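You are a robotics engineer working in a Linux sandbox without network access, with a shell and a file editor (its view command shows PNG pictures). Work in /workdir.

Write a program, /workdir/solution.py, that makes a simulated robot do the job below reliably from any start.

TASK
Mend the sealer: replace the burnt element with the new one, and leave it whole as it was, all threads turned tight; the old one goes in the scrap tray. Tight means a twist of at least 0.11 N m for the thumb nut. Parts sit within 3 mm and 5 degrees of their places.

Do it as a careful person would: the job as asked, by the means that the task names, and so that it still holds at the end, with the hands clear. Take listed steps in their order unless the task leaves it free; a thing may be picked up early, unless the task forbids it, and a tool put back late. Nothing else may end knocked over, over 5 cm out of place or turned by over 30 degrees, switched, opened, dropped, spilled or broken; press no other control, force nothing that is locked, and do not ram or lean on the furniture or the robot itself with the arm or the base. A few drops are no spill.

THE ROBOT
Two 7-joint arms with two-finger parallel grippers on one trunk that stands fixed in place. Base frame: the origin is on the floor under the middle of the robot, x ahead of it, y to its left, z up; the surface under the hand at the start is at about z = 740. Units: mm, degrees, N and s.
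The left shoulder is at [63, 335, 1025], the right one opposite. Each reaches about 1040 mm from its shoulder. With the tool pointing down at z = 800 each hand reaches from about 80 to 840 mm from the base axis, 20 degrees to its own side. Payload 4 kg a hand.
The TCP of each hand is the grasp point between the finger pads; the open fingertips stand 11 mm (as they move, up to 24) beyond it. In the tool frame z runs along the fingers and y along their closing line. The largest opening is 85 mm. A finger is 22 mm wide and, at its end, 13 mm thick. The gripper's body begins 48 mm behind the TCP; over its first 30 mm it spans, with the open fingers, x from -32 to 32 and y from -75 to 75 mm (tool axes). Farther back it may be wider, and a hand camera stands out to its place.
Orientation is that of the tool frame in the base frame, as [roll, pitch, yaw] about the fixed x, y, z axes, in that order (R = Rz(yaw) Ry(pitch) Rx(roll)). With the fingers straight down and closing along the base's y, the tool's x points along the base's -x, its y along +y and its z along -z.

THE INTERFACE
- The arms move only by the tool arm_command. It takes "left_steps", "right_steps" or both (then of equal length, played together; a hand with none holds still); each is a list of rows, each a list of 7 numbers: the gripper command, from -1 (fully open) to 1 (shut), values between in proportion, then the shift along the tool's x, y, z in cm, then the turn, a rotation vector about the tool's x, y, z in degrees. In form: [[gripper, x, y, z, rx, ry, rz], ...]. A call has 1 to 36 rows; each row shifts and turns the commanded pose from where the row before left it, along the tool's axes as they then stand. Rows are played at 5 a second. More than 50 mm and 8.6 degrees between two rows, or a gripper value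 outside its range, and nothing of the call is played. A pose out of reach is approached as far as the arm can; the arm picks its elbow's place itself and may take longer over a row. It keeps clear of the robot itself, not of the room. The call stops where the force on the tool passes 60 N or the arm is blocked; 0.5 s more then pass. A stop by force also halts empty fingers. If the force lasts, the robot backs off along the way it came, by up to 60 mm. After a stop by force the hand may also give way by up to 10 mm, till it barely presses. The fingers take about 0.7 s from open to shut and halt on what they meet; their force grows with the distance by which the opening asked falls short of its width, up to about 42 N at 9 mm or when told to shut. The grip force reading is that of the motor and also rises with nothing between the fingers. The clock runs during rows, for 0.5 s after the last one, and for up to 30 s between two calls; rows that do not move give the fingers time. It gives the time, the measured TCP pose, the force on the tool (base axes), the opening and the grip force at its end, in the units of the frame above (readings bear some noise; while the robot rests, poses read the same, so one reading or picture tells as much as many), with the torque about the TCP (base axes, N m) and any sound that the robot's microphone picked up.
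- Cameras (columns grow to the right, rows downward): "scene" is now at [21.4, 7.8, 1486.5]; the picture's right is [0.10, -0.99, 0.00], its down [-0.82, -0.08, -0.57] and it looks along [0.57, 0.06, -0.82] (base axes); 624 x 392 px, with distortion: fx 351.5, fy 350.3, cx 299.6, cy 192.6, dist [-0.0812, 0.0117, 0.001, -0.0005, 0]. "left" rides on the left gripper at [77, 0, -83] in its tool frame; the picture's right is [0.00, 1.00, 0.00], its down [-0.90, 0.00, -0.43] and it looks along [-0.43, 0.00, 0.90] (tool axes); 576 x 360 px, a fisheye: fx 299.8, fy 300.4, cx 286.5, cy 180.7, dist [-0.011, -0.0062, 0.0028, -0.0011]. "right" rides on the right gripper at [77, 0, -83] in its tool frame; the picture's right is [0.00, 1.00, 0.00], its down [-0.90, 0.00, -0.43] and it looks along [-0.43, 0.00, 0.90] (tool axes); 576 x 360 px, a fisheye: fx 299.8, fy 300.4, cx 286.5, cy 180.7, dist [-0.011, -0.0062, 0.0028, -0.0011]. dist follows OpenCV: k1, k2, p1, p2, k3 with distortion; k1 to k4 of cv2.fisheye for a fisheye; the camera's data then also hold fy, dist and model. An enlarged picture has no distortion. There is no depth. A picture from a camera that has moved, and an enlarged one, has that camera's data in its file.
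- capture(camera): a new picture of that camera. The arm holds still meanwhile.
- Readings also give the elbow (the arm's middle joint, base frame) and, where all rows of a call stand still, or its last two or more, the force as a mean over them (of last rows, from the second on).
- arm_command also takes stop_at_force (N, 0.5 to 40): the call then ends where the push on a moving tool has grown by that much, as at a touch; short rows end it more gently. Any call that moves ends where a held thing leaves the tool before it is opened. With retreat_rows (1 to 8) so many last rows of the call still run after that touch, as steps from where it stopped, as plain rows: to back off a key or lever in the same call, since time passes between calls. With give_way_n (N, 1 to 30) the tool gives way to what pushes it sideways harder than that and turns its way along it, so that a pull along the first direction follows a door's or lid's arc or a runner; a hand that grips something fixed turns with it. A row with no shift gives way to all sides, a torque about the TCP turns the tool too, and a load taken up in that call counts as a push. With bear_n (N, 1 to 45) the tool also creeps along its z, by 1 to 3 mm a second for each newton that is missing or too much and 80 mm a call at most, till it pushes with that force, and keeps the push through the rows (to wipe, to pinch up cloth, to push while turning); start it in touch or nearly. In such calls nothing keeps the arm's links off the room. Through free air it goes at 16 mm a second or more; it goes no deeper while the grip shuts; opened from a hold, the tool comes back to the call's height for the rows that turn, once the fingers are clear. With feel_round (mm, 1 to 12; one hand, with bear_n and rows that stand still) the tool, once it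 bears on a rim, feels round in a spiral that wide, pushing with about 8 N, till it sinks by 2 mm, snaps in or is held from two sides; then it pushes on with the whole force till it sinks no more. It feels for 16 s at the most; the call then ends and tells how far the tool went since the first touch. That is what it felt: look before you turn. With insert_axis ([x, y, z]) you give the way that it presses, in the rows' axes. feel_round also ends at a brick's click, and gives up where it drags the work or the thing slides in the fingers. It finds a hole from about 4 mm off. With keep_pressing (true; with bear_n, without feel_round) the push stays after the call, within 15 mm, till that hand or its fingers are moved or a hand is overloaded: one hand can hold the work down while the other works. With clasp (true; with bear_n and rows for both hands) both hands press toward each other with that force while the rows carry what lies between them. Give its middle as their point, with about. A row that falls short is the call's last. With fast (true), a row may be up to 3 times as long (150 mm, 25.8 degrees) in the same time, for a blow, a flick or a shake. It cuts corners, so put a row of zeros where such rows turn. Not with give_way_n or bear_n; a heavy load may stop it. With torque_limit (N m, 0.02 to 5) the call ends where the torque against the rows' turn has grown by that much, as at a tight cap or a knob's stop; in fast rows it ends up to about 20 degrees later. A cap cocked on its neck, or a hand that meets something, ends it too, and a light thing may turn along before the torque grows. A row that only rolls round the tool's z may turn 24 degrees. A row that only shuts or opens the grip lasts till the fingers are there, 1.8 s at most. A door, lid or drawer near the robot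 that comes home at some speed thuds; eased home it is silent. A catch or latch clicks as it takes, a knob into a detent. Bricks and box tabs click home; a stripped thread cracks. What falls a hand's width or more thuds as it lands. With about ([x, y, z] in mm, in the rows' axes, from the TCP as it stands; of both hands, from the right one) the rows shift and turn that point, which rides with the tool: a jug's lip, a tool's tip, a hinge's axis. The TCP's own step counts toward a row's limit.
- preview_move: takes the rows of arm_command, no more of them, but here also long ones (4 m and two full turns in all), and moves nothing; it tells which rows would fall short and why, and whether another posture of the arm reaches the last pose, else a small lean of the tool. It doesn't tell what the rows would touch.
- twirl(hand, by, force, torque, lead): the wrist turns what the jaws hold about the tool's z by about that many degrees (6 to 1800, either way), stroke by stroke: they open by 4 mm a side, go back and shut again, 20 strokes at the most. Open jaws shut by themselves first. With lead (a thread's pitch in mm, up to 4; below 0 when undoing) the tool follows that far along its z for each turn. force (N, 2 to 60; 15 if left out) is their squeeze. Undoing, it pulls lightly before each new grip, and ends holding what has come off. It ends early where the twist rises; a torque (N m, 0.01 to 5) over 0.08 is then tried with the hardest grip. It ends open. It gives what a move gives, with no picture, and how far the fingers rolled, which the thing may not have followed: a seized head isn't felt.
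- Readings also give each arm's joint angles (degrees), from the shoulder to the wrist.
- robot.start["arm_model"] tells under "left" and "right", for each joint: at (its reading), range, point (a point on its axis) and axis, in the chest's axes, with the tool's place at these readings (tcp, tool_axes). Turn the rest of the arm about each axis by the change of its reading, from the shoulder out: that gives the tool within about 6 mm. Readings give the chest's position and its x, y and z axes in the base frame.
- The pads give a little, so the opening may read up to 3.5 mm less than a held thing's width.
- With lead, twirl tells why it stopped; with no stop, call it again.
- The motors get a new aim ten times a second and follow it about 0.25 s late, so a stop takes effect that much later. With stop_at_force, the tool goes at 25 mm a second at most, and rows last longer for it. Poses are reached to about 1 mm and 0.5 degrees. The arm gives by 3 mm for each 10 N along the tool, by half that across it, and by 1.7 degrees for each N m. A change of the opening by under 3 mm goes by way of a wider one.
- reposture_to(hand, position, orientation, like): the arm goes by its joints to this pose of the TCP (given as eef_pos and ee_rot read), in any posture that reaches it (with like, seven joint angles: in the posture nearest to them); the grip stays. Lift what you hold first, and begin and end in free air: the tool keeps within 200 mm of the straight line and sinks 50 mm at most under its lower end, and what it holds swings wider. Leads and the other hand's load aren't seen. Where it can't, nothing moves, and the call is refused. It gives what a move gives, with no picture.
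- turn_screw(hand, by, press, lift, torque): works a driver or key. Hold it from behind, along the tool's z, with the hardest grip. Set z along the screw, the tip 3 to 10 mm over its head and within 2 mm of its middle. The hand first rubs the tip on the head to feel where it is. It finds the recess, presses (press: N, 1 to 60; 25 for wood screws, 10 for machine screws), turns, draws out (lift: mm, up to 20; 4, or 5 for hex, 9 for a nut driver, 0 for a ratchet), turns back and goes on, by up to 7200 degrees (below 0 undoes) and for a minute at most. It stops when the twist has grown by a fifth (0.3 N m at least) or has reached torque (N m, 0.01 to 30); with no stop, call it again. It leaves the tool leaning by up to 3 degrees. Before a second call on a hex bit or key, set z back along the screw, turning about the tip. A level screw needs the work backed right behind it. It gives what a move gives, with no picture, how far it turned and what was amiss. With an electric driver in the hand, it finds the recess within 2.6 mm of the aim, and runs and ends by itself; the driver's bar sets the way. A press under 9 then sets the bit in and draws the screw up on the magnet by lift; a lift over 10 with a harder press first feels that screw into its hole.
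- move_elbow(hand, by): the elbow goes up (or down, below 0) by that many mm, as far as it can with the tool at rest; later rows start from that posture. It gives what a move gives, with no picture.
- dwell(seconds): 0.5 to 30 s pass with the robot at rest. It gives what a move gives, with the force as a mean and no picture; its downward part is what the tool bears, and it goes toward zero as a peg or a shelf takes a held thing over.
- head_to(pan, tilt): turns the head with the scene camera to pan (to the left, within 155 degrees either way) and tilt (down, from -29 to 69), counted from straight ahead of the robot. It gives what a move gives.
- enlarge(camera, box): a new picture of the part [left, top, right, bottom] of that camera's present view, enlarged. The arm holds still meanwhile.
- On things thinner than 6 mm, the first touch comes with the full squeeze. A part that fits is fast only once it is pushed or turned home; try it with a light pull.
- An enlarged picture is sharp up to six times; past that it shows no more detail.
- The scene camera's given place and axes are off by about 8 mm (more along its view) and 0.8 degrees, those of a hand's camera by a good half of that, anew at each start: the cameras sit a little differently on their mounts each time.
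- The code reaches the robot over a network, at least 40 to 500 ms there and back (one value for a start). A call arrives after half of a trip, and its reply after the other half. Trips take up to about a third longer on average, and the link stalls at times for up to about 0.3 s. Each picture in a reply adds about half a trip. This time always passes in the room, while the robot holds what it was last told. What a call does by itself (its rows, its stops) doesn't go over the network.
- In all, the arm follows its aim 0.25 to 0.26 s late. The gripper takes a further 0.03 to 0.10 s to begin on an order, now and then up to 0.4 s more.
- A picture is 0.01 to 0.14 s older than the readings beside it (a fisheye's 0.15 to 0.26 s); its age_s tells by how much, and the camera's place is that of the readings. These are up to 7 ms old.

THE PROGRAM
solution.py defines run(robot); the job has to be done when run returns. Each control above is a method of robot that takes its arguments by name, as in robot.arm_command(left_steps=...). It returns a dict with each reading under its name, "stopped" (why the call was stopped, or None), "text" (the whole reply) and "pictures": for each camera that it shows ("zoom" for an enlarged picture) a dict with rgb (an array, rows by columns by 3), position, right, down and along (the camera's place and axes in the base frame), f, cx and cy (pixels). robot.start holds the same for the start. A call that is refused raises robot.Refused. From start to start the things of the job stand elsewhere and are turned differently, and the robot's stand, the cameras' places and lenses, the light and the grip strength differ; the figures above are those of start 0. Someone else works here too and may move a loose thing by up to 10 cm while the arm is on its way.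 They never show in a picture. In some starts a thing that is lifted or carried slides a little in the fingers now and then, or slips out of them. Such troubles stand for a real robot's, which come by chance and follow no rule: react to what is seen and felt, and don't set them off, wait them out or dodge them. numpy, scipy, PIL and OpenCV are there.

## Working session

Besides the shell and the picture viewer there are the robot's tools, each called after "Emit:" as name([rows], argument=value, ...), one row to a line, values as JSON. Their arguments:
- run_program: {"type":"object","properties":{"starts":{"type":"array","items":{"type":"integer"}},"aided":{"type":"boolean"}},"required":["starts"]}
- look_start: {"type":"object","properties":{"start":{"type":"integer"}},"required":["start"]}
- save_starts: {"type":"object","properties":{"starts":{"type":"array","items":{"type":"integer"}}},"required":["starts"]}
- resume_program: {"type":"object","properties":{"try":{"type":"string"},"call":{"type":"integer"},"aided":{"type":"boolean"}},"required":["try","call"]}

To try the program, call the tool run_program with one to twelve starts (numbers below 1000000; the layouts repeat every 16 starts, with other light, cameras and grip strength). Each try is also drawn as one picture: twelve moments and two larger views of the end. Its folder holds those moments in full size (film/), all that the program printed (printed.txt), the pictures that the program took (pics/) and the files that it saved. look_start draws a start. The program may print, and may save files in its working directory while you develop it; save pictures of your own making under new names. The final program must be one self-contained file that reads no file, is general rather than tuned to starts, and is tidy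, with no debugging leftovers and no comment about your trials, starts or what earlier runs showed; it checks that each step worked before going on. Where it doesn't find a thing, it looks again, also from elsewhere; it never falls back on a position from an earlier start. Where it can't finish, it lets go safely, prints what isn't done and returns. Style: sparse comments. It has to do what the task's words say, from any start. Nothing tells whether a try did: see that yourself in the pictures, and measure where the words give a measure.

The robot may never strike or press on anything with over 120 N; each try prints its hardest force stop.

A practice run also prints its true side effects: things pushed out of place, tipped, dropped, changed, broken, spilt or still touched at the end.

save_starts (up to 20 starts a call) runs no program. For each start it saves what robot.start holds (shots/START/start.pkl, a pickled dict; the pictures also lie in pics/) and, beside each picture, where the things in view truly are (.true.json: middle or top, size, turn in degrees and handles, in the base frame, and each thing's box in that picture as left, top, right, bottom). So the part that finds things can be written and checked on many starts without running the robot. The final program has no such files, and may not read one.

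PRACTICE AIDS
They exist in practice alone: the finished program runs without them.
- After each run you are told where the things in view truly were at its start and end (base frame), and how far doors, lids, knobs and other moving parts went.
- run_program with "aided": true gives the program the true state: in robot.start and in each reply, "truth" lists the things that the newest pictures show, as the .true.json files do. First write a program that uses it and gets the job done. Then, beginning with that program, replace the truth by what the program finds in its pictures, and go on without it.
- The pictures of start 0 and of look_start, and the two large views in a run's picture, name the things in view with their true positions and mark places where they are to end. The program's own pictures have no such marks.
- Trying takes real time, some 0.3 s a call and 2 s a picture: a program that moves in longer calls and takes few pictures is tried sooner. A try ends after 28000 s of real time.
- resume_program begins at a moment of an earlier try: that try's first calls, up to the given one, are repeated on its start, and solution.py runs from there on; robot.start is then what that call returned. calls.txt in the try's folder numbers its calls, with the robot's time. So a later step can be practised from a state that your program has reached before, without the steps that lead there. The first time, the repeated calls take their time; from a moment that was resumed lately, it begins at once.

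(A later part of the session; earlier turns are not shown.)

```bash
        across = T[:3, 0] if abs(T[2, 0]) < abs(T[2, 2]) else T[:3, 2]
        level = swung(level, level[:3, 1], across * np.sign(across @ level[:3, 1]))
        ends = sorted((0, 180), key=lambda a: between((level @ down(a))[:3, 0], -self.sealer[:3, 1]))
        first = 0 if kind is COVER else 26
        return [level @ down(a) @ shift(x=x) @ back for x in ((first,) if usual else (first, -20, 50, -50)) for a in ends]

    def tipping_grasps(self, T):
        """Leaning grasps from which a quarter turn brings a nut's or clip's top end up."""
        yaws = [heading(-T[:3, 2])] if abs(T[2, 2]) < 0.7 else self.yaws()
        place = T[:3, 3] + 1.5 * T[:3, 2] * [1, 1, 0]
        place[2] = max(place[2], self.sealer[2, 3] + 8.3)
        return [placed(down(yaw, -35), place) @ shift(z=-TIP) for yaw in yaws]

    def pick(self, part, grasps, anyhow=True):
        """Shuts the fingers on the part by the first grasp that has room. False if none has."""
        for strict, spare in ((True, 16), (False, 16), (False, 7))[:3 if anyhow else 1]:
            opening = round(part.kind.width + spare)
            for grasp in grasps:
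                hover = grasp @ shift(z=-self.HOVER)
                if all(self.clear(grasp @ shift(z=-d), opening + 6 * strict, part, strict) for d in (0, 12, 25)) \
                        and self.travel(hover, opening, [grasp], strict):
                    self.seize(part, grasp)
                    return True
        return False

    def seize(self, part, grasp):
        hand, kind = self.hand, part.kind
        part.sure = part.fast = False
        view = hand.look(around(part.pose, kind, 8))
        seen, quality = match_edges([view], kind, part.pose, (2, 2, 0, 0, 0, 0 if kind.small else 1), np.eye(4),
                                    self.obstacles(part), (2.5, 1.2, 0.7, 0.4))
        if quality < 0.25 or apart(seen, part.pose) > 4 or not shows_colour([view], kind, seen):
            raise Retry(f'the {part.name} is not where it was')
        grasp, part.pose = seen @ inv(part.pose) @ grasp, seen
        hand.settle(grasp @ shift(z=-22), tolerance=1)
        deepest = grasp @ shift(z=5.5 * (kind in (OLD, NEW)))
        if hand.move(deepest, step=4, stop_at_force=4):
            depth = (inv(grasp) @ hand.at)[2, 3]
            if depth < -1.5:
                raise Retry(f'the fingers met something near the {part.name}')
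            deepest = grasp @ shift(z=depth - 1)
        hand.settle(deepest, step=4, tolerance=0.6)
        hand.move(0, None)
        if hand.gap < 1.5:
            raise Retry(f'the fingers missed the {part.name}')
        hand.grip = inv(hand.at) @ part.pose
        hand.grip[1, 3] = 0

    def lift(self, part):
        hand = self.hand
        hand.load = part
        if hand.move(raised(hand.aim, 22), step=4, stop_at_force=25):
            hand.load = None
            raise Retry(f'the {part.name} is stuck')

    def check_grip(self):
        """Looks at the held part. A long one's grip is measured anew; a small one that slid has to be set down."""
        hand, kind = self.hand, self.hand.load.kind
        T = hand.at @ hand.grip
        points = around(T, kind, 5)
        view = hand.look(points[apply(inv(hand.at), points)[:, 0] > -25])
        if kind.small:
            across = hand.at @ turn(y=-37)
            fits = [match_edges([view], kind, shift(*across[:3, 0] * d) @ T, (2, 0, 0, 0, 0, 0), across, reaches=(1, 0.6, 0.4))
                    for d in np.arange(-6, 6.1, 1.5)]
            slide = lambda fit: norm(fit[0][:3, 3] - T[:3, 3])
            if slide(max(fits, key=lambda fit: fit[1] - 0.02 * slide(fit))) > 1.5 + 0.5 * self.attempt:
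                raise Retry(f'the {hand.load.name} slid in the fingers')
            return
        starts = [T, match_colours([view], kind, T, (0, 6, 3, 6, 0, 0))[0]]
        starts += [T @ shift(y=y) @ turn(x=a) for y in (-4, 0, 4) for a in (-5, 0, 5) if y or a]
        fits = [match_edges([view], kind, start, (3, 0.3, 3, 2, 3, 0.2), hand.at) for start in starts]
        T, quality = max(fits, key=lambda fit: fit[1])
        if quality < 0.3:
            raise Retry(f'the {hand.load.name} sits badly in the fingers')
        hand.grip = inv(hand.at) @ T

    # ---- letting go

    def let_go(self):
        hand = self.hand
        if hand.load:
            hand.load.pose, hand.load = hand.at @ hand.grip, None
        hand.move(hand.gap + 12, None, hand.aim @ shift(z=-30), step=10)

    def lower(self, goal):
        """Sets the held part down by touch."""
        hand = self.hand
        hand.move(raised(goal, 16), step=12)
        hand.move(raised(goal, -7), step=2.5, stop_at_force=3)
        if hand.at[2, 3] > goal[2, 3] + 13:
            raise Retry(f'something is in the way under the {hand.load.name}')
        self.let_go()

    def put_down(self, attitude=None):
        """Sets the held part on bare table, resting in the given attitude or the one nearest to its own."""
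        hand, part = self.hand, self.hand.load
        kind, S = part.kind, self.sealer
        rest = placed(levelled(hand.at @ hand.grip if attitude is None else attitude, kind), (0, 0, 0))
        height = -apply(rest, kind.outline)[:, 2].min()
        spots = np.c_[grid((-330, 20), (-400, 400), step=10), np.full(36 * 81, height)]
        home = (-50, -265) if kind is COVER else (-108, part.seat[1, 3])
        spots = apply(S, spots[np.argsort(norm(spots[:, :2] - home - (0, 25 * self.attempt), axis=1))])
        if kind.small:
            now = heading((rest @ inv(hand.grip))[:3, 1]) - 90
            turns = [yaw - now for yaw in self.yaws()[:4]]
        else:
            turns = sorted((heading(S[:3, a]) - heading(rest[:3, 1]) + b for a in (1, 0) for b in (0, 180)),
                           key=lambda a: abs((a + 180) % 360 - 180))
        tipping = kind.small and not upright(rest)
        for need in (34, 24):
            budget = 12
            for spot in spots[self.room_at(spots) > need]:
                for T in (shift(*spot) @ turn(z=a) @ rest for a in turns):
                    goal = T @ inv(hand.grip)
                    if budget and (self.room_at(apply(T, kind.outline)) > need - 16).all() \
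                            and distance(self.obstacles(strict=True)[1:], apply(T, kind.outline)).min() > need - 16 \
                            and self.clear(raised(goal, 7), round(kind.width + 20), part):
                        then = [g for g in self.tipping_grasps(T) if self.clear(g, 40, part)][:1] if tipping else []
                        if tipping and not then:
                            continue
                        if self.travel(raised(goal, 36), then=[goal] + then):
                            return self.lower(goal)
                        budget -= 1
        raise Retry(f'no room to set the {part.name} down')

    # ---- threads

    def stroke(self, nut):
        """The two ends of the widest turn that the hand can make on the nut's stud, loosening from first to last."""
        place, base = self.seat(nut)[:3, 3], heading(self.sealer[:3, 0])
        for span in (90, 66, 42):
            for middle in (90, 102, 78, 270, 114, 66, 258, 282):
                poses = [placed(down(base + middle + a), place) @ shift(z=NUT.depth - TIP)
                         for a in np.linspace(-span / 2, span / 2, 5)]
                if all(self.clear(T, 28, nut) for T in poses):
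                    return poses[0], poses[-1], span
        raise Retry('no room to turn the nut')

    def held_by_thread(self):
        return self.hand.force[2] < -2.5

    def unscrew(self, nut):
        hand = self.hand
        first, last, span = self.stroke(nut)
        rise = nut.pose[2, 3] - self.seat(nut)[2, 3]
        if not self.pick(nut, [raised(first, rise)]):
            raise Retry('no way to the nut')
        first, back = hand.aim, []
        for _ in range(3200 // span):
            last = raised(first @ turn(z=-span), self.PITCH * span / 360)
            hand.move(*back, last, raised(last, 3), None, None)
            if not self.held_by_thread():
                hand.move(raised(last, 6), None, None)
                if not self.held_by_thread():
                    return
            first = last @ turn(z=span)
            back = [last, None, 28, first, 0]
        raise Retry('the nut does not come off')

    def start_thread(self, span):
        """Presses the held nut on its stud and turns it until a light pull shows that it has caught."""
        hand = self.hand
        for _ in range(3):
            hand.move(*[None] * 5, bear_n=8, feel_round=3)
            start, pressed = hand.at, raised(hand.aim, -1)
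            hand.move(pressed, pressed @ turn(z=span), raised(start @ turn(z=span), 3), None, None)
            if self.held_by_thread():
                hand.move(start @ turn(z=span))
                return
            hand.move(raised(start, 3))
        raise Retry('the nut does not catch the thread')

    def wring(self, start, span):
        """Turns the nut slowly with the hardest grip; the greatest twist that it held."""
        hand, best = self.hand, 0
        hand.move(0, None)
        for angle in range(6, span + 1, 6):
            hand.move(start @ turn(z=angle), None, None)
            if hand.twist > self.FIRM:
                readings = []
                for _ in range(3):
                    hand.rest()
                    readings.append(hand.twist)
                best = max(best, np.mean(readings))
                if best > self.TIGHT:
                    break
        return best

    def tighten(self, start, span):
        """Runs the nut down with a light grip, which slips before it can do harm, and then wrings it tight."""
        hand, resists, firm = self.hand, True, 0
        for stroke in range(4000 // span):
            if resists:
                hand.move(28, None, start)
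                hand.settle(start, step=4)
                start = hand.aim
            else:
                hand.move(None, 28, start)
            if resists and stroke:
                twist = self.wring(start, span)
                firm += twist > self.FIRM
                if twist > self.TIGHT or firm == 3:
                    return
                resists = firm > 0 or stroke * span > 2300
            else:
                hand.move(15.5)
                resists = hand.move(start @ turn(z=span), torque_limit=0.08) or stroke * span > 2300
        raise Retry('the nut does not come tight')

    # ---- steps: each looks at how things stand, does what is missing, and checks the result

    def parked(self, part):
        low = apply(part.pose, part.kind.outline)[:, 2].min() - self.sealer[2, 3]
        return upright(part.pose, 6) and low < 2.8

    def move_aside(self, part):
        """Takes the part to bare table; a fallen nut or clip is turned towards upright on the way."""
        self.use(part.pose)
        self.survey()
        attitude = None
        if part.kind is NUT and self.on_post(part):
            self.unscrew(part)
        elif part.kind.small and part.pose[2, 2] < 0.7 and self.pick(part, self.tipping_grasps(part.pose), False):
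            attitude = self.hand.at @ turn(y=90) @ self.hand.grip
        elif not self.pick(part, self.grasps(part)):
            raise Retry(f'no way to take hold of the {part.name}')
        self.lift(part)
        self.put_down(attitude)
        self.locate(part)

    def park(self, part):
        self.locate(part)
        for _ in range(4):
            if self.parked(part):
                return
            if not part.kind.small and part.pose[2, 2] < -0.5:
                raise GiveUp(f'the {part.name} lies upside down')
            self.move_aside(part)
        raise Retry(f'the {part.name} does not stand on the table')

    def fetch(self, part, yaws=None):
        """Carries the part to just above its seat. Returns the part's pose there."""
        hand, seat = self.hand, self.seat(part)
        if not upright(part.pose, 20):
            self.park(part)
        self.use(part.pose, seat)
        hand, seat = self.hand, self.seat(part)
        if not self.pick(part, self.grasps(part, usual=True)):
            self.move_aside(part)
            raise Retry(f'the {part.name} had to be moved first')
        self.lift(part)
        if part.kind.small:
            hand.grip = shift(*hand.grip[:3, 3]) @ DOWN
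            goals = [placed(turn(z=yaw), seat[:3, 3]) for yaw in (yaws or self.yaws)()]
        else:
            goals = sorted((seat, seat @ turn(z=180))[:1 + (part.kind is NEW)],
                           key=lambda T: between(T[:3, 1], part.pose[:3, 1]))
        for goal in goals:
            tool = goal @ inv(hand.grip)
            if self.clear(tool, round(part.kind.width + 12)) and self.travel(raised(tool, 21), then=[tool]):
                self.check_grip()
                return goal
        raise Retry(f'no way to bring the {part.name} to its place')

    def in_tray(self, part):
        x, y, z = np.abs(apply(inv(self.tray.pose) @ part.pose, part.kind.outline)).max(0)
        return x < 44 and y < 134 and z < 14

    def scrap(self, part):
        self.locate(part)
        self.survey()
        if self.tray.pose is None and not any(self.tray.pose is not None or self.note_tray(
                sightings(view, TRAY, moved(self.sealer, [TABLE]), 12)) for view in self.lookouts(self.sealer)):
            raise Retry('the scrap tray was not found')
        if self.in_tray(part):
            return
        self.use(part.pose, self.tray.pose)
        hand = self.hand
        if not self.pick(part, self.grasps(part)):
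            raise Retry(f'no way to take hold of the {part.name}')
        self.lift(part)

        def goals():
            rest = levelled(hand.at @ hand.grip, OLD)
            skew = (heading(self.tray.pose[:3, 1]) - heading(rest[:3, 1]) + 90) % 180 - 90
            return [placed(turn(z=skew + a) @ rest, self.tray.pose[:3, 3] - 6 * UP) @ inv(hand.grip) for a in (0, 180)]

        for _ in range(3):
            if not any(self.travel(raised(goal, 75), then=[goal]) for goal in goals()):
                break
            before = self.tray.pose
            if not self.note_tray([match_colours([hand.look()], TRAY, before, (25, 25, 0, 0, 0, 8))]):
                self.survey()
            elif apart(before, self.tray.pose) < 15:
                self.check_grip()
                hand.move(raised(goals()[0], 45), step=15)
                self.lower(goals()[0])
                self.locate(part)
                if self.in_tray(part):
                    return
                break
        raise Retry(f'the {part.name} is not in the tray')

    def lay_on(self, part):
        """Puts the element over its studs or the cover over its pins."""
        self.locate(part)
        if self.seated(part):
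            return
        goal, hand = self.fetch(part), self.hand
        for x, y in ((0, 0), (0, 0), (1.3, 0), (-1.3, 0), (0, 1.3), (0, -1.3)):
            tool = goal @ shift(x, y) @ inv(hand.grip)
            hand.settle(raised(tool, 19))
            hand.move(raised(tool, -3), step=1.2, stop_at_force=4)
            if hand.at[2, 3] < tool[2, 3] + 3.5:
                self.let_go()
                self.locate(part)
                break
            hand.move(raised(tool, 21), None, step=4)
            self.check_grip()
        if hand.load or not self.seated(part):
            raise Retry(f'the {part.name} is not seated')

    def screw_on(self, nut):
        self.locate(nut)
        if self.on_post(nut):
            self.use(nut.pose)
            _, start, span = self.stroke(nut)
            if not self.pick(nut, [raised(start, nut.pose[2, 3] - self.seat(nut)[2, 3])]):
                raise Retry('no way to the nut')
            self.hand.load = nut
        else:
            goal = self.fetch(nut, lambda: [self.hand.split(self.stroke(nut)[1])[3]])
            _, start, span = self.stroke(nut)
            tool = goal @ inv(self.hand.grip)
            self.hand.settle(raised(tool, 15))
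            self.hand.move(raised(tool, -2), step=1.2, stop_at_force=3)
        self.start_thread(span)
        self.hand.load, nut.pose = None, self.seat(nut)
        self.tighten(raised(start, 0.8), span)
        self.let_go()
        self.locate(nut)
        if not self.seated(nut):
            raise Retry('the nut is not down on the element')

    def press_on(self, clip):
        self.locate(clip)
        if self.on_post(clip):
            self.use(clip.pose)
            if not self.pick(clip, self.grasps(clip, usual=True)):
                raise Retry('no way to the clip')
            self.hand.load = clip
            tool = raised(self.hand.aim, self.seat(clip)[2, 3] - clip.pose[2, 3])
        else:
            tool = self.fetch(clip) @ inv(self.hand.grip)
            self.hand.settle(raised(tool, 18))
        hand = self.hand
        hand.move(raised(tool, -6), step=1.2, stop_at_force=12)
        if 'snap' not in hand.text:
            hand.move(*[None] * 5, bear_n=18, feel_round=2)
        if hand.at[2, 3] > tool[2, 3] + 4:
            raise Retry('the clip does not go on its pin')
        self.let_go()
        self.locate(clip)
        if not self.seated(clip):
            raise Retry('the clip is not home')

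    def check_whole(self):
        self.use(self.sealer)
        for yaw in self.yaws():
            if self.travel(vantage(apply(self.sealer, (-12, 0, 70)), yaw, (-5, 0, 125)), 85):
                view = self.hand.look(apply(self.sealer, grid((-60, 30), (-130, 130), (60, 90), step=90)))
                if match_edges([view], SEALER, self.sealer, (1, 1, 1, 0, 0, 0.3))[1] > 0.35:
                    return
        raise Retry('the sealer does not look whole')

    # ---- the whole

    def recover(self):
        """Gets the hand empty and clear after a step went wrong."""
        hand = self.hand
        for _ in range(3):
            try:
                if hand.load:
                    hand.move(raised(hand.at, 22), step=4, stop_at_force=20)
                    self.put_down()
                elif hand.gap > 1.5 and hand.opening < hand.gap - 1.5:
                    self.let_go()
                else:
                    hand.move(raised(hand.at, 20), step=8)
                return
            except Retry:
                self.attempt += 1
        if hand.load:
            hand.move(raised(hand.aim, -150), step=5, stop_at_force=3)
            self.let_go()

    def persist(self, step, *parts):
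        for attempt in range(8):
            self.attempt = attempt
            try:
                return step(*parts)
            except Retry as trouble:
                reason = str(trouble)
                self.recover()
        raise GiveUp(reason)

    def prepare(self):
        self.persist(self.find_sealer)
        self.persist(self.calibrate)
        self.persist(self.change_hands)
        self.persist(self.calibrate)
        self.persist(self.locate, self.new)

    def withdraw(self):
        try:
            if self.sealer is not None:
                self.overlook()
            self.retire(self.hand)
        except Retry as trouble:
            print('The hand could not be drawn back:', trouble)

    def mend(self):
        right_first = lambda text, step, pair: [(text, step, part) for part in pair]
        steps = [('find the sealer and the new element', self.prepare),
                 *right_first('take off a clip', self.park, self.clips[::-1]),
                 ('take off the cover', self.park, self.cover),
                 *right_first('take off a nut', self.park, self.nuts),
                 ('put the burnt element in the tray', self.scrap, self.old),
                 ('lay in the new element', self.lay_on, self.new),
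                 *right_first('tighten a nut', self.screw_on, self.nuts[::-1]),
                 ('put on the cover', self.lay_on, self.cover),
                 *right_first('press on a clip', self.press_on, self.clips),
                 ('check the sealer', self.check_whole)]
        for k, (_, *step) in enumerate(steps):
            try:
                self.persist(*step)
            except GiveUp as trouble:
                print(f'Stopped: {trouble}. Not done: {"; ".join(text for text, *_ in steps[k:])}.')
                break
        else:
            print('The sealer is mended.')
        self.withdraw()


def run(robot):
    Job(robot).mend()
E
cat > dev/trace.py <<'E'


# ---- development tracing (not part of the final program)
import pickle, time, traceback
_log = open('log.txt', 'w'); _state = dict(n=0, t=0, depth=0, truth=None)
np.set_printoptions(precision=1, suppress=True, linewidth=200)
def _say(*a): print('%6.1f' % _state['t'], ' ' * _state['depth'], *a, file=_log, flush=True)
def _fmt(a):
    J = _state.get('job')
    if isinstance(a, Part): return a.name.split()[-1] + ('' if a.seat is None or not a.kind.small else '%+d' % a.seat[1, 3])
    if isinstance(a, np.ndarray) and a.shape == (4, 4):
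        T = inv(J.sealer) @ a if J and J.sealer is not None else a
        return '<%.1f %.1f %.1f y%.1f z%.1f@%.0f>' % (*T[:3, 3], heading(T[:3, 1]) - 90, between(T[:3, 2], UP), heading(T[:3, 2]))
    if isinstance(a, tuple): return '(' + ' '.join(_fmt(x) for x in a) + ')'
    if isinstance(a, (float, np.floating)): return '%.2f' % a
    return str(a) if isinstance(a, (int, bool, str, type(None), np.bool_)) else '.'
def _wrap(owner, name, enter=True):
    f = getattr(owner, name) if owner else globals()[name]
    def g(*a, **k):
        args = ' '.join(_fmt(x) for x in a[1 if owner else 0:])
        if enter: _say(name, args, _state['job'].hand.side[0].upper())
        _state['depth'] += 1
        try: r = f(*a, **k)
        except (Retry, GiveUp) as e:
            if not getattr(e, 'said', 0): e.said = 1; _say('!!', name, e); print('%.0f' % _state['t'], name, e)
            raise
        finally: _state['depth'] -= 1
        if r is not None or not enter: _say(name, '' if enter else args, '->', _fmt(r))
        return r
    if owner: setattr(owner, name, g)
    else: globals()[name] = g
for _n in 'find_sealer calibrate change_hands survey inspect seize lift check_grip let_go lower put_down unscrew start_thread wring tighten move_aside park fetch scrap lay_on screw_on press_on check_whole recover withdraw'.split(): _wrap(Job, _n)
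_wrap(Job, 'stroke', False)
_me = match_edges
def match_edges(views, kind, T, freedom, *a, **k):
    r = _me(views, kind, T, freedom, *a, **k)
    if _state.get('fits') is not None: _state['fits'].append(r)
    else: _say('fit', _fmt(r), k.get('mount_freedom') and np.r_[views[0].mount[:3, 3], Rot.from_matrix(views[0].mount[:3, :3]).as_rotvec(degrees=True)] if 'mount_freedom' in k else '')
    return r
def _collect(f, name):
    def g(*a, **k):
        _state['fits'] = []
        if name == 'recognise': pickle.dump(dict(views=[v.n for v in a[0]], kind=[n for n in 'NUT CLIP OLD NEW COVER'.split() if globals()[n] is a[1]][0], guess=a[2], others=a[3], S=_state['job'].sealer, truth=_state['truth']), open('r%03d.pkl' % a[0][0].n, 'wb'))
        else: h = a[0].hand; before = h.grip; pickle.dump(dict(grip=h.grip, kind=[n for n in 'NUT CLIP OLD NEW COVER'.split() if globals()[n] is h.load.kind][0]), open('g%03d.pkl' % (_state['n'] + 1), 'wb'))
        try: return f(*a, **k)
        finally:
            F, _state['fits'] = _state['fits'], None
            if name == 'recognise':
                b = max(F[:-1], key=lambda x: x[1]); o = [x[1] for x in F[:-1] if between(x[0][:3, 2], b[0][:3, 2]) > 60]
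                _say('v%d best' % a[0][0].n, _fmt(b), 'flat %.2f other %.2f' % (F[-1][1], max(o, default=0)), _truth(b[0]))
            elif F:
                b = max(F, key=lambda x: x[1]); d = inv(h.at) @ b[0] @ inv(before)
                _say('v%d grip' % _state['n'], (inv(h.at) @ b[0])[:3, 3] - before[:3, 3], Rot.from_matrix(d[:3, :3]).as_rotvec(degrees=True), 'q %.2f' % b[1], _truth(b[0]))
    return g
recognise = _collect(recognise, 'recognise'); Job.check_grip = _collect(Job.check_grip, 'grip')
def _truth(T):
    c = [t for t in _state['truth'] or [] if 'centre' in t]
    if not c: return ''
    t = min(c, key=lambda t: norm(t['centre'] - T[:3, 3])); return 'true %s %s tilt %s' % (t['name'].split()[-1], t['centre'] - T[:3, 3], t['tilt'])
_vi = View.__init__
def _view(self, picture, tool, gap, mount, tint=None):
    _vi(self, picture, tool, gap, mount, tint); _state['n'] += 1; self.n = _state['n']
    pickle.dump(dict(pic=dict(picture, rgb=cv2.imencode('.png', picture['rgb'])[1]), tool=tool, gap=gap, mount=mount, tint=self.tint, truth=_state['truth']), open('v%03d.pkl' % self.n, 'wb'))
View.__init__ = _view
_rd = Hand.read
def _read(self, reply):
    _state['t'] = reply['t']
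    if reply.get('pictures') and 'truth' in reply: _state['truth'] = reply['truth']
    r = _rd(self, reply)
    extra = [l[:90] for l in self.text.split('\n') if l.startswith(('heard', 'stopped', 'right hand', 'left hand'))]
    if extra: _say('~', _fmt(self.at), self.force, 'tz %.2f gap %.1f' % (self.twist, self.gap), extra)
    return r
Hand.read = _read
_re = Hand.reaches
def _reaches(self, way):
    r = _re(self, way)
    if not r: _say('unreachable', _fmt(way[-1]))
    return r
Hand.reaches = _reaches
def run(robot):
    _state['job'] = job = Job(robot)
    try: MAIN(job)
    except Exception: _say(traceback.format_exc()); raise
MAIN = Job.mend
E
cat > dev/build.sh <<'E'
#!/bin/sh
# usage: build.sh [final | extra files...]
cd /workdir
if [ "$1" = final ]; then cat src/*.py > solution.py; else cat src/*.py dev/trace.py "$@" > solution.py; fi
python -m py_compile solution.py && wc -l solution.py
E
chmod +x dev/build.sh; dev/build.sh
cat > tmp/t1.py <<'E'
import glob,pickle,time
for f in sorted(glob.glob('/workdir/src/*.py')): exec(open(f).read())
class R: pass
r=R(); r.start=pickle.load(open('/workdir/shots/5/start.pkl','rb')); print([k for k in r.start])
t=time.time(); J=Job(r); print(time.time()-t,len(hand_points(30)))
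for C in ((634,40),(484,-60),(634,-110),(584,90)):
  for h in J.hands:
    J.hand=h; h.sealer=shift(*C,740); J.assume_seated()
    c=[[round(h.split(g)[3])%360 for g in J.grasps(p) if J.clear(g,38,p)][:4] for p in J.clips+[J.cover]]
    for p in J.clips+[J.cover]: p.pose=None
    out=[]
    for n in J.nuts:
        try: a,b,s=J.stroke(n); out.append((round(h.split(a)[3])%360,s))
        except Retry as e: out.append(e)
    print(C,h.side,c,out)
t=time.time(); J.hand.aim=J.sealer@placed(down(0),(-205,0,320)); w=next(J.routes(J.sealer@placed(down(135),(0,104,134)),34,True)); print(time.time()-t,[(inv(J.sealer)@T)[:3,3] for T in w])
E
python tmp/t1.py
```

```text
1480 solution.py
['stopped', 'text', 't', 'left_eef_pos', 'left_ee_rot', 'left_force', 'left_wrist_torque', 'left_finger_gap', 'left_grip_force', 'left_joint angles', 'left_elbow', 'right_eef_pos', 'right_ee_rot', 'right_force', 'right_wrist_torque', 'right_finger_gap', 'right_grip_force', 'right_joint angles', 'right_elbow', 'chest position', 'chest axes', 'head pan, tilt', 'pictures', 'arm_model']
0.5153462886810303 1418
(634, 40) right [[0, 180, 0, 180], [0, 180, 0, 180], [90, 270, 90, 270]] [(45, 90), (69, 42)]
(634, 40) left [[0, 180, 0, 180], [0, 180, 0, 180], [90, 270, 90, 270]] [(45, 90), (69, 42)]
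(484, -60) right [[0, 180, 0, 180], [0, 180, 0, 180], [90, 270, 90, 270]] [(45, 90), (69, 42)]
(484, -60) left [[0, 180, 0, 180], [0, 180, 0, 180], [90, 270, 90, 270]] [(45, 90), (69, 42)]
(634, -110) right [[0, 180, 0, 180], [0, 180, 0, 180], [90, 270, 90, 270]] [(45, 90), (69, 42)]
(634, -110) left [[0, 180, 0, 180], [0, 180, 0, 180], [90, 270, 90, 270]] [(45, 90), (69, 42)]
(584, 90) right [[0, 180, 0, 180], [0, 180, 0, 180], [90, 270, 90, 270]] [(57, 90), (69, 42)]
(584, 90) left [[0, 180, 0, 180], [0, 180, 0, 180], [90, 270, 90, 270]] [(45, 90), (69, 42)]
0.062161922454833984 [array([-205.,    0.,  320.]), array([  0., 104., 134.])]
```

```bash
cd /workdir; ls; wc -l src/*; cat dev/build.sh; cat src/10_geometry.py src/20_models.py
```

```text
__pycache__
dev
pics
runs
shots
solution.py
src
start0
tmp
  154 src/10_geometry.py
  107 src/20_models.py
  244 src/30_vision.py
  131 src/40_hand.py
  295 src/50_job.py
  465 src/60_steps.py
 1396 total
#!/bin/sh
# usage: build.sh [final | extra files...]
cd /workdir
if [ "$1" = final ]; then cat src/*.py > solution.py; else cat src/*.py dev/trace.py "$@" > solution.py; fi
python -m py_compile solution.py && wc -l solution.py
"""Mend the sealer: strip it, swap the burnt element for the new one and build it up again."""
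import functools

import cv2
import numpy as np
from scipy.spatial import cKDTree
from scipy.spatial.transform import Rotation as Rot

# ---------------------------------------------------------------- geometry (mm, degrees, 4x4 poses)

inv = np.linalg.inv
norm = np.linalg.norm
UP = np.array([0.0, 0.0, 1.0])
DOWN = np.diag([-1.0, 1.0, -1.0, 1.0])


def pose(place=(0, 0, 0), axes=np.eye(3)):
    T = np.eye(4)
    T[:3, :3], T[:3, 3] = axes, place
    return T


def shift(x=0, y=0, z=0):
    return pose((x, y, z))


def turn(x=0, y=0, z=0):
    return pose(axes=Rot.from_rotvec([x, y, z], degrees=True).as_matrix())


def nudge(d):
    return shift(*d[:3]) @ turn(*d[3:])


def down(yaw, lean=0):
    """Fingers down. At yaw 0 the hand camera is on the robot's side; a positive lean raises it."""
    return turn(z=yaw) @ DOWN @ turn(y=lean)


def placed(T, place):
    return pose(place, T[:3, :3])


def raised(T, height):
    return shift(z=height) @ T


def swung(T, axis, to):
    """T turned about its own origin by the least angle that brings the axis to the given direction."""
    return pose(T[:3, 3], Rot.align_vectors([to], [axis])[0].as_matrix() @ T[:3, :3])


def apart(A, B):
    return norm(A[:2, 3] - B[:2, 3])


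def apply(T, points):
    return np.asarray(points, float) @ T[:3, :3].T + T[:3, 3]


def heading(v):
    return np.degrees(np.arctan2(v[1], v[0]))


def between(a, b):
    return np.degrees(np.arccos(np.clip(np.dot(a, b) / norm(a) / norm(b), -1, 1)))


def grid(*spans, step):
    axes = [np.linspace(a, b, int(np.ceil((b - a) / step)) + 1) for a, b in spans]
    return np.stack(np.meshgrid(*axes, indexing='ij'), -1).reshape(-1, len(spans))


def solid(xs, ys, zs, radius=0.0):
    """A box with rounded upright edges: (pose, half sizes, radius)."""
    spans = np.array([xs, ys, zs], float)
    return shift(*spans.mean(1)), np.abs(spans[:, 1] - spans[:, 0]) / 2, radius


def moved(T, solids):
    return [(T @ M, half, radius) for M, half, radius in solids]


def skin(solids, step):
    points = []
    for M, half, _ in solids:
        cloud = grid(*zip(-half, half), step=step)
        points.append(apply(M, cloud[(np.abs(cloud) > half - 1e-6).any(1)]))
    return np.vstack(points)


def distance(solids, points):
    """Signed distance from each point to the nearest solid."""
    best = np.full(np.shape(points)[:-1], 1e3)
    for M, half, radius in solids:
        q = np.abs(apply(inv(M), points)) - half
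        a, b, c = q[..., 0] + radius, q[..., 1] + radius, q[..., 2]
        side = np.hypot(np.maximum(a, 0), np.maximum(b, 0)) + np.minimum(np.maximum(a, b), 0) - radius
        d = np.hypot(np.maximum(side, 0), np.maximum(c, 0)) + np.minimum(np.maximum(side, c), 0)
        best = np.minimum(best, d)
    return best


# An edge sample is a row: point, tangent, the normals of its two faces, and its sort.
SHARP, OUTLINE, BLANK = 0, 1, 2


def line(a, b, first, second, step, sort=SHARP):
    a, b = np.array(a, float), np.array(b, float)
    n = max(2, int(norm(b - a) / step))
    return np.array([[*(a + (b - a) * (k + 0.5) / n), *((b - a) / norm(b - a)), *first, *second, sort]
                     for k in range(n)])


def box_edges(xs, ys, zs, step=4):
    spans, rows = (xs, ys, zs), []
    for k in range(3):
        i, j = (k + 1) % 3, (k + 2) % 3
        for u in (0, 1):
            for v in (0, 1):
                ends = np.zeros((2, 3))
                ends[:, k], ends[:, i], ends[:, j] = spans[k], spans[i][u], spans[j][v]
                length = norm(ends[1] - ends[0])
                if length > 5:
                    normals = np.eye(3)[i] * (2 * u - 1), np.eye(3)[j] * (2 * v - 1)
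                    rows.append(line(*ends, *normals, min(step, length / 12)))
    return np.vstack(rows)


def lathe_edges(profile, count=32):
    """Edges of a round body; the profile (radius, height) runs from the bottom face to the top face."""
    profile, rows = np.array(profile, float), []
    run = np.diff(profile, axis=0)
    normals = np.vstack([[0, -1], run[:, ::-1] * [1, -1] / norm(run, axis=1)[:, None], [0, 1]])
    spin = lambda rz, a: [rz[0] * np.cos(a), rz[0] * np.sin(a), rz[1]]
    for a in np.arange(count) * 2 * np.pi / count:
        for k, point in enumerate(profile):
            sort = OUTLINE if normals[k] @ normals[k + 1] > 0.5 else SHARP
            rows.append([*spin(point, a), -np.sin(a), np.cos(a), 0, *spin(normals[k], a), *spin(normals[k + 1], a), sort])
        for k in np.flatnonzero(run[:, 0] == 0):
            faces = spin((1, 0), a - np.pi / count), spin((1, 0), a + np.pi / count)
            rows += list(line(spin(profile[k], a), spin(profile[k + 1], a), *faces, 1.6, OUTLINE))
    return np.array(rows)


def ring_edges(x, y, z, radius, sort=SHARP):
    """A circle on a part's top (z > 0) or bottom face."""
    face = UP * np.sign(z)
    return np.array([[x + radius * np.cos(a), y + radius * np.sin(a), z, -np.sin(a), np.cos(a), 0, *face, *face, sort]
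                     for a in np.arange(16) * np.pi / 8])


def moved_edges(T, edges):
    return np.hstack([apply(T, edges[:, :3]), *(edges[:, k:k + 3] @ T[:3, :3].T for k in (3, 6, 9)), edges[:, 12:]])


# ---------------------------------------------------------------- models

class Kind:
    """A sort of thing. Its origin is its middle; long things lie along y.

    Probes are (points, colours, +1 or -1): where these colours are or are not to be seen.
    """

    def __init__(self, solids, edges, probes, width=0, depth=0, small=False):
        self.solids, self.edges, self.probes = solids, edges, probes
        self.width, self.depth, self.small = width, depth, small
        self.outline = skin(solids, 20) if edges is None else edges[:, :3]
        self.colours = probes[0][1]


def dots(xs, ys, z):
    return np.array([[x, y, z] for x in xs for y in ys], float)


def bar_probes(half_width, half_length, z, colours):
    along = np.linspace(4 - half_length, half_length - 4, 14)
    across = np.array([-0.7, 0, 0.7]) * half_width
    return [(dots(across, along, z), colours, 1),
            (dots([-half_width - 5, half_width + 5], along, z), colours, -1),
            (dots(across, [-half_length - 4, half_length + 4], z), colours, -1),
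            (dots(across[::2], [2 - half_length, half_length - 2], z), colours, 1)]


def small_kind(profile, marks, colour):
    ball = grid((-1, 1), (-1, 1), (-1, 1), step=1)
    ball = ball / np.maximum(norm(ball, axis=1), 1)[:, None]
    radius = max(r for r, _ in profile)
    solids = [solid((-r, r), (-r, r), (z, top), r) for (r, z), (s, top) in zip(profile, profile[1:]) if r >= s]
    probes = [(ball * 6.5, (colour,), 1), (ball[ball.any(1)] * 16, (colour,), -1)]
    return Kind(solids, np.vstack([lathe_edges(profile), *marks]), probes, 2 * radius, 5.3, True)


def element_kind(colours):
    size = (-7, 7), (-113, 113), (-2, 2)
    holes = [ring_edges(0, y, z, 3.5) for y in (-104, 104) for z in (-2, 2)]
    strip = [line((x, -98, z), (x, 98, z), z * UP, z * UP, 5, sort)
             for x in (-3, 3) for z, sort in ((2, SHARP), (-2, BLANK))]
    return Kind([solid(*size)], np.vstack([box_edges(*size), *holes, *strip]), bar_probes(7, 113, 1, colours), 14, 1.2)


def cover_kind():
    hood, plate = ((-11.5, 11.5), (-78, 78), (-7.5, 7.5)), ((-34.5, -11.5), (-78, 78), (-7.5, -4.5))
    holes = [moved_edges(shift(z=-5.5), ring_edges(-24.5, y, 1, 3.4)) for y in (-50, 50)]
    shiny = dots([-31, -22], np.linspace(-70, 70, 8), -4.5), ('pale', 'black', 'brown'), 1
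    return Kind([solid(*hood), solid(*plate)], np.vstack([box_edges(*hood), box_edges(*plate), *holes]),
                bar_probes(11.5, 78, 6, ('orange', 'wood')) + [shiny], 23, 2.3)


NUT = small_kind([(6, -7.5), (6, -3.5), (9.3, -3.5), (9.3, 7.5)],
                 [ring_edges(0, 0, 7.5, 3.2), ring_edges(0, 0, -7.5, 4)], 'gold')
CLIP = small_kind([(8, -9), (8, 7), (7.4, 8.4), (6, 9)],
                  [ring_edges(0, 0, 9, 3.8, BLANK), ring_edges(0, 0, -9, 3.8)], 'black')
OLD, NEW, COVER = element_kind(('brown', 'black')), element_kind(('pale',)), cover_kind()
TRAY = Kind([solid((-45, 45), (-135, 135), (-12, -8))]
            + [solid((40 * s, 46 * s), (-135, 135), (-12, 13)) for s in (-1, 1)]
            + [solid((-45, 45), (130 * s, 136 * s), (-12, 13)) for s in (-1, 1)], None, bar_probes(45, 135, 11, ('red',)))

# The sealer's frame: origin on the table under the middle of the element, x to its back, y to its lever.
NUT_SEATS = [shift(0, y, 77.5) for y in (-104, 104)]
CLIP_SEATS = [shift(-25, y, 70) for y in (-50, 50)]
ELEMENT_SEAT, COVER_SEAT = shift(0, 0, 68), shift(-0.5, 0, 65.5)
TABLE_HEIGHT = 740
TABLE = solid((-2000, 2000), (-2000, 2000), (-500, 0))
BEHIND = moved(shift(x=60) @ turn(y=20), [solid((0, 200), (-260, 260), (0, 290))])
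HOUSING = [solid((-38, 20), (-141, 172), (0, 58)), solid((-52, -38), (-141, 172), (0, 55)),
           solid((-68, -52), (-141, 172), (0, 47)), solid((-18, 18), (143, 172), (58, 92)),
           *moved(shift(0, 144, 90) @ turn(x=-24), [solid((-14, 14), (-3, 24), (-10, 300))]),
           solid((-5.5, 5.5), (-110, 110), (58, 66)),
           *(solid((-2.5, 2.5), (y - 2.5, y + 2.5), (58, 77)) for y in (-104, 104)),
           *(solid((-27.5, -22.5), (y - 2.5, y + 2.5), (58, 75)) for y in (-50, 50))]


def sealer_kind():
    parts = [(COVER_SEAT, COVER)] + [(T, NUT) for T in NUT_SEATS] + [(T, CLIP) for T in CLIP_SEATS]
    probes = [(apply(COVER_SEAT, points), *rest) for points, *rest in COVER.probes[:3]]
    for seats, kind in ((NUT_SEATS, NUT), (CLIP_SEATS, CLIP)):
        probes.append((np.vstack([apply(T, kind.probes[0][0]) for T in seats]), kind.colours, 1))
    probes.append((dots([-55, -44], np.linspace(-130, 130, 10), 50), ('teal',), 1))
    return Kind(sum((moved(T, kind.solids) for T, kind in parts), moved(ELEMENT_SEAT, OLD.solids)),
                np.vstack([moved_edges(T, kind.edges) for T, kind in parts]), probes)


SEALER = sealer_kind()
CAMERA = shift(77, 0, -83)
TIP = 24


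def finger_solids(gap):
    tip = np.sqrt(57.15 ** 2 - (gap / 2 - 5.3) ** 2) - 57.15 + TIP if gap > 50 else TIP
    links = [(11, 13, 20, 0), (14, 21, 38, 20), (20, 34, 58, 38)]
    return [solid((-x, x), (s * gap / 2, s * min(gap / 2 + y, 75)), (tip - far, tip - near))
            for x, y, far, near in links for s in (-1, 1)]


@functools.lru_cache(None)
def hand_points(gap):
    body = [solid((-20, 20), (-68, 68), (-48, -34)), solid((-33, 33), (-75, 75), (-90, -48)),
            solid((33, 97), (-16, 16), (-110, -66)), solid((-66, 85), (-50, 50), (-190, -90)),
            solid((-50, 50), (-50, 50), (-330, -190))]
    return np.vstack([skin(finger_solids(gap)[:2], 4.5), skin(finger_solids(gap)[2:], 8), skin(body, 18)])
```

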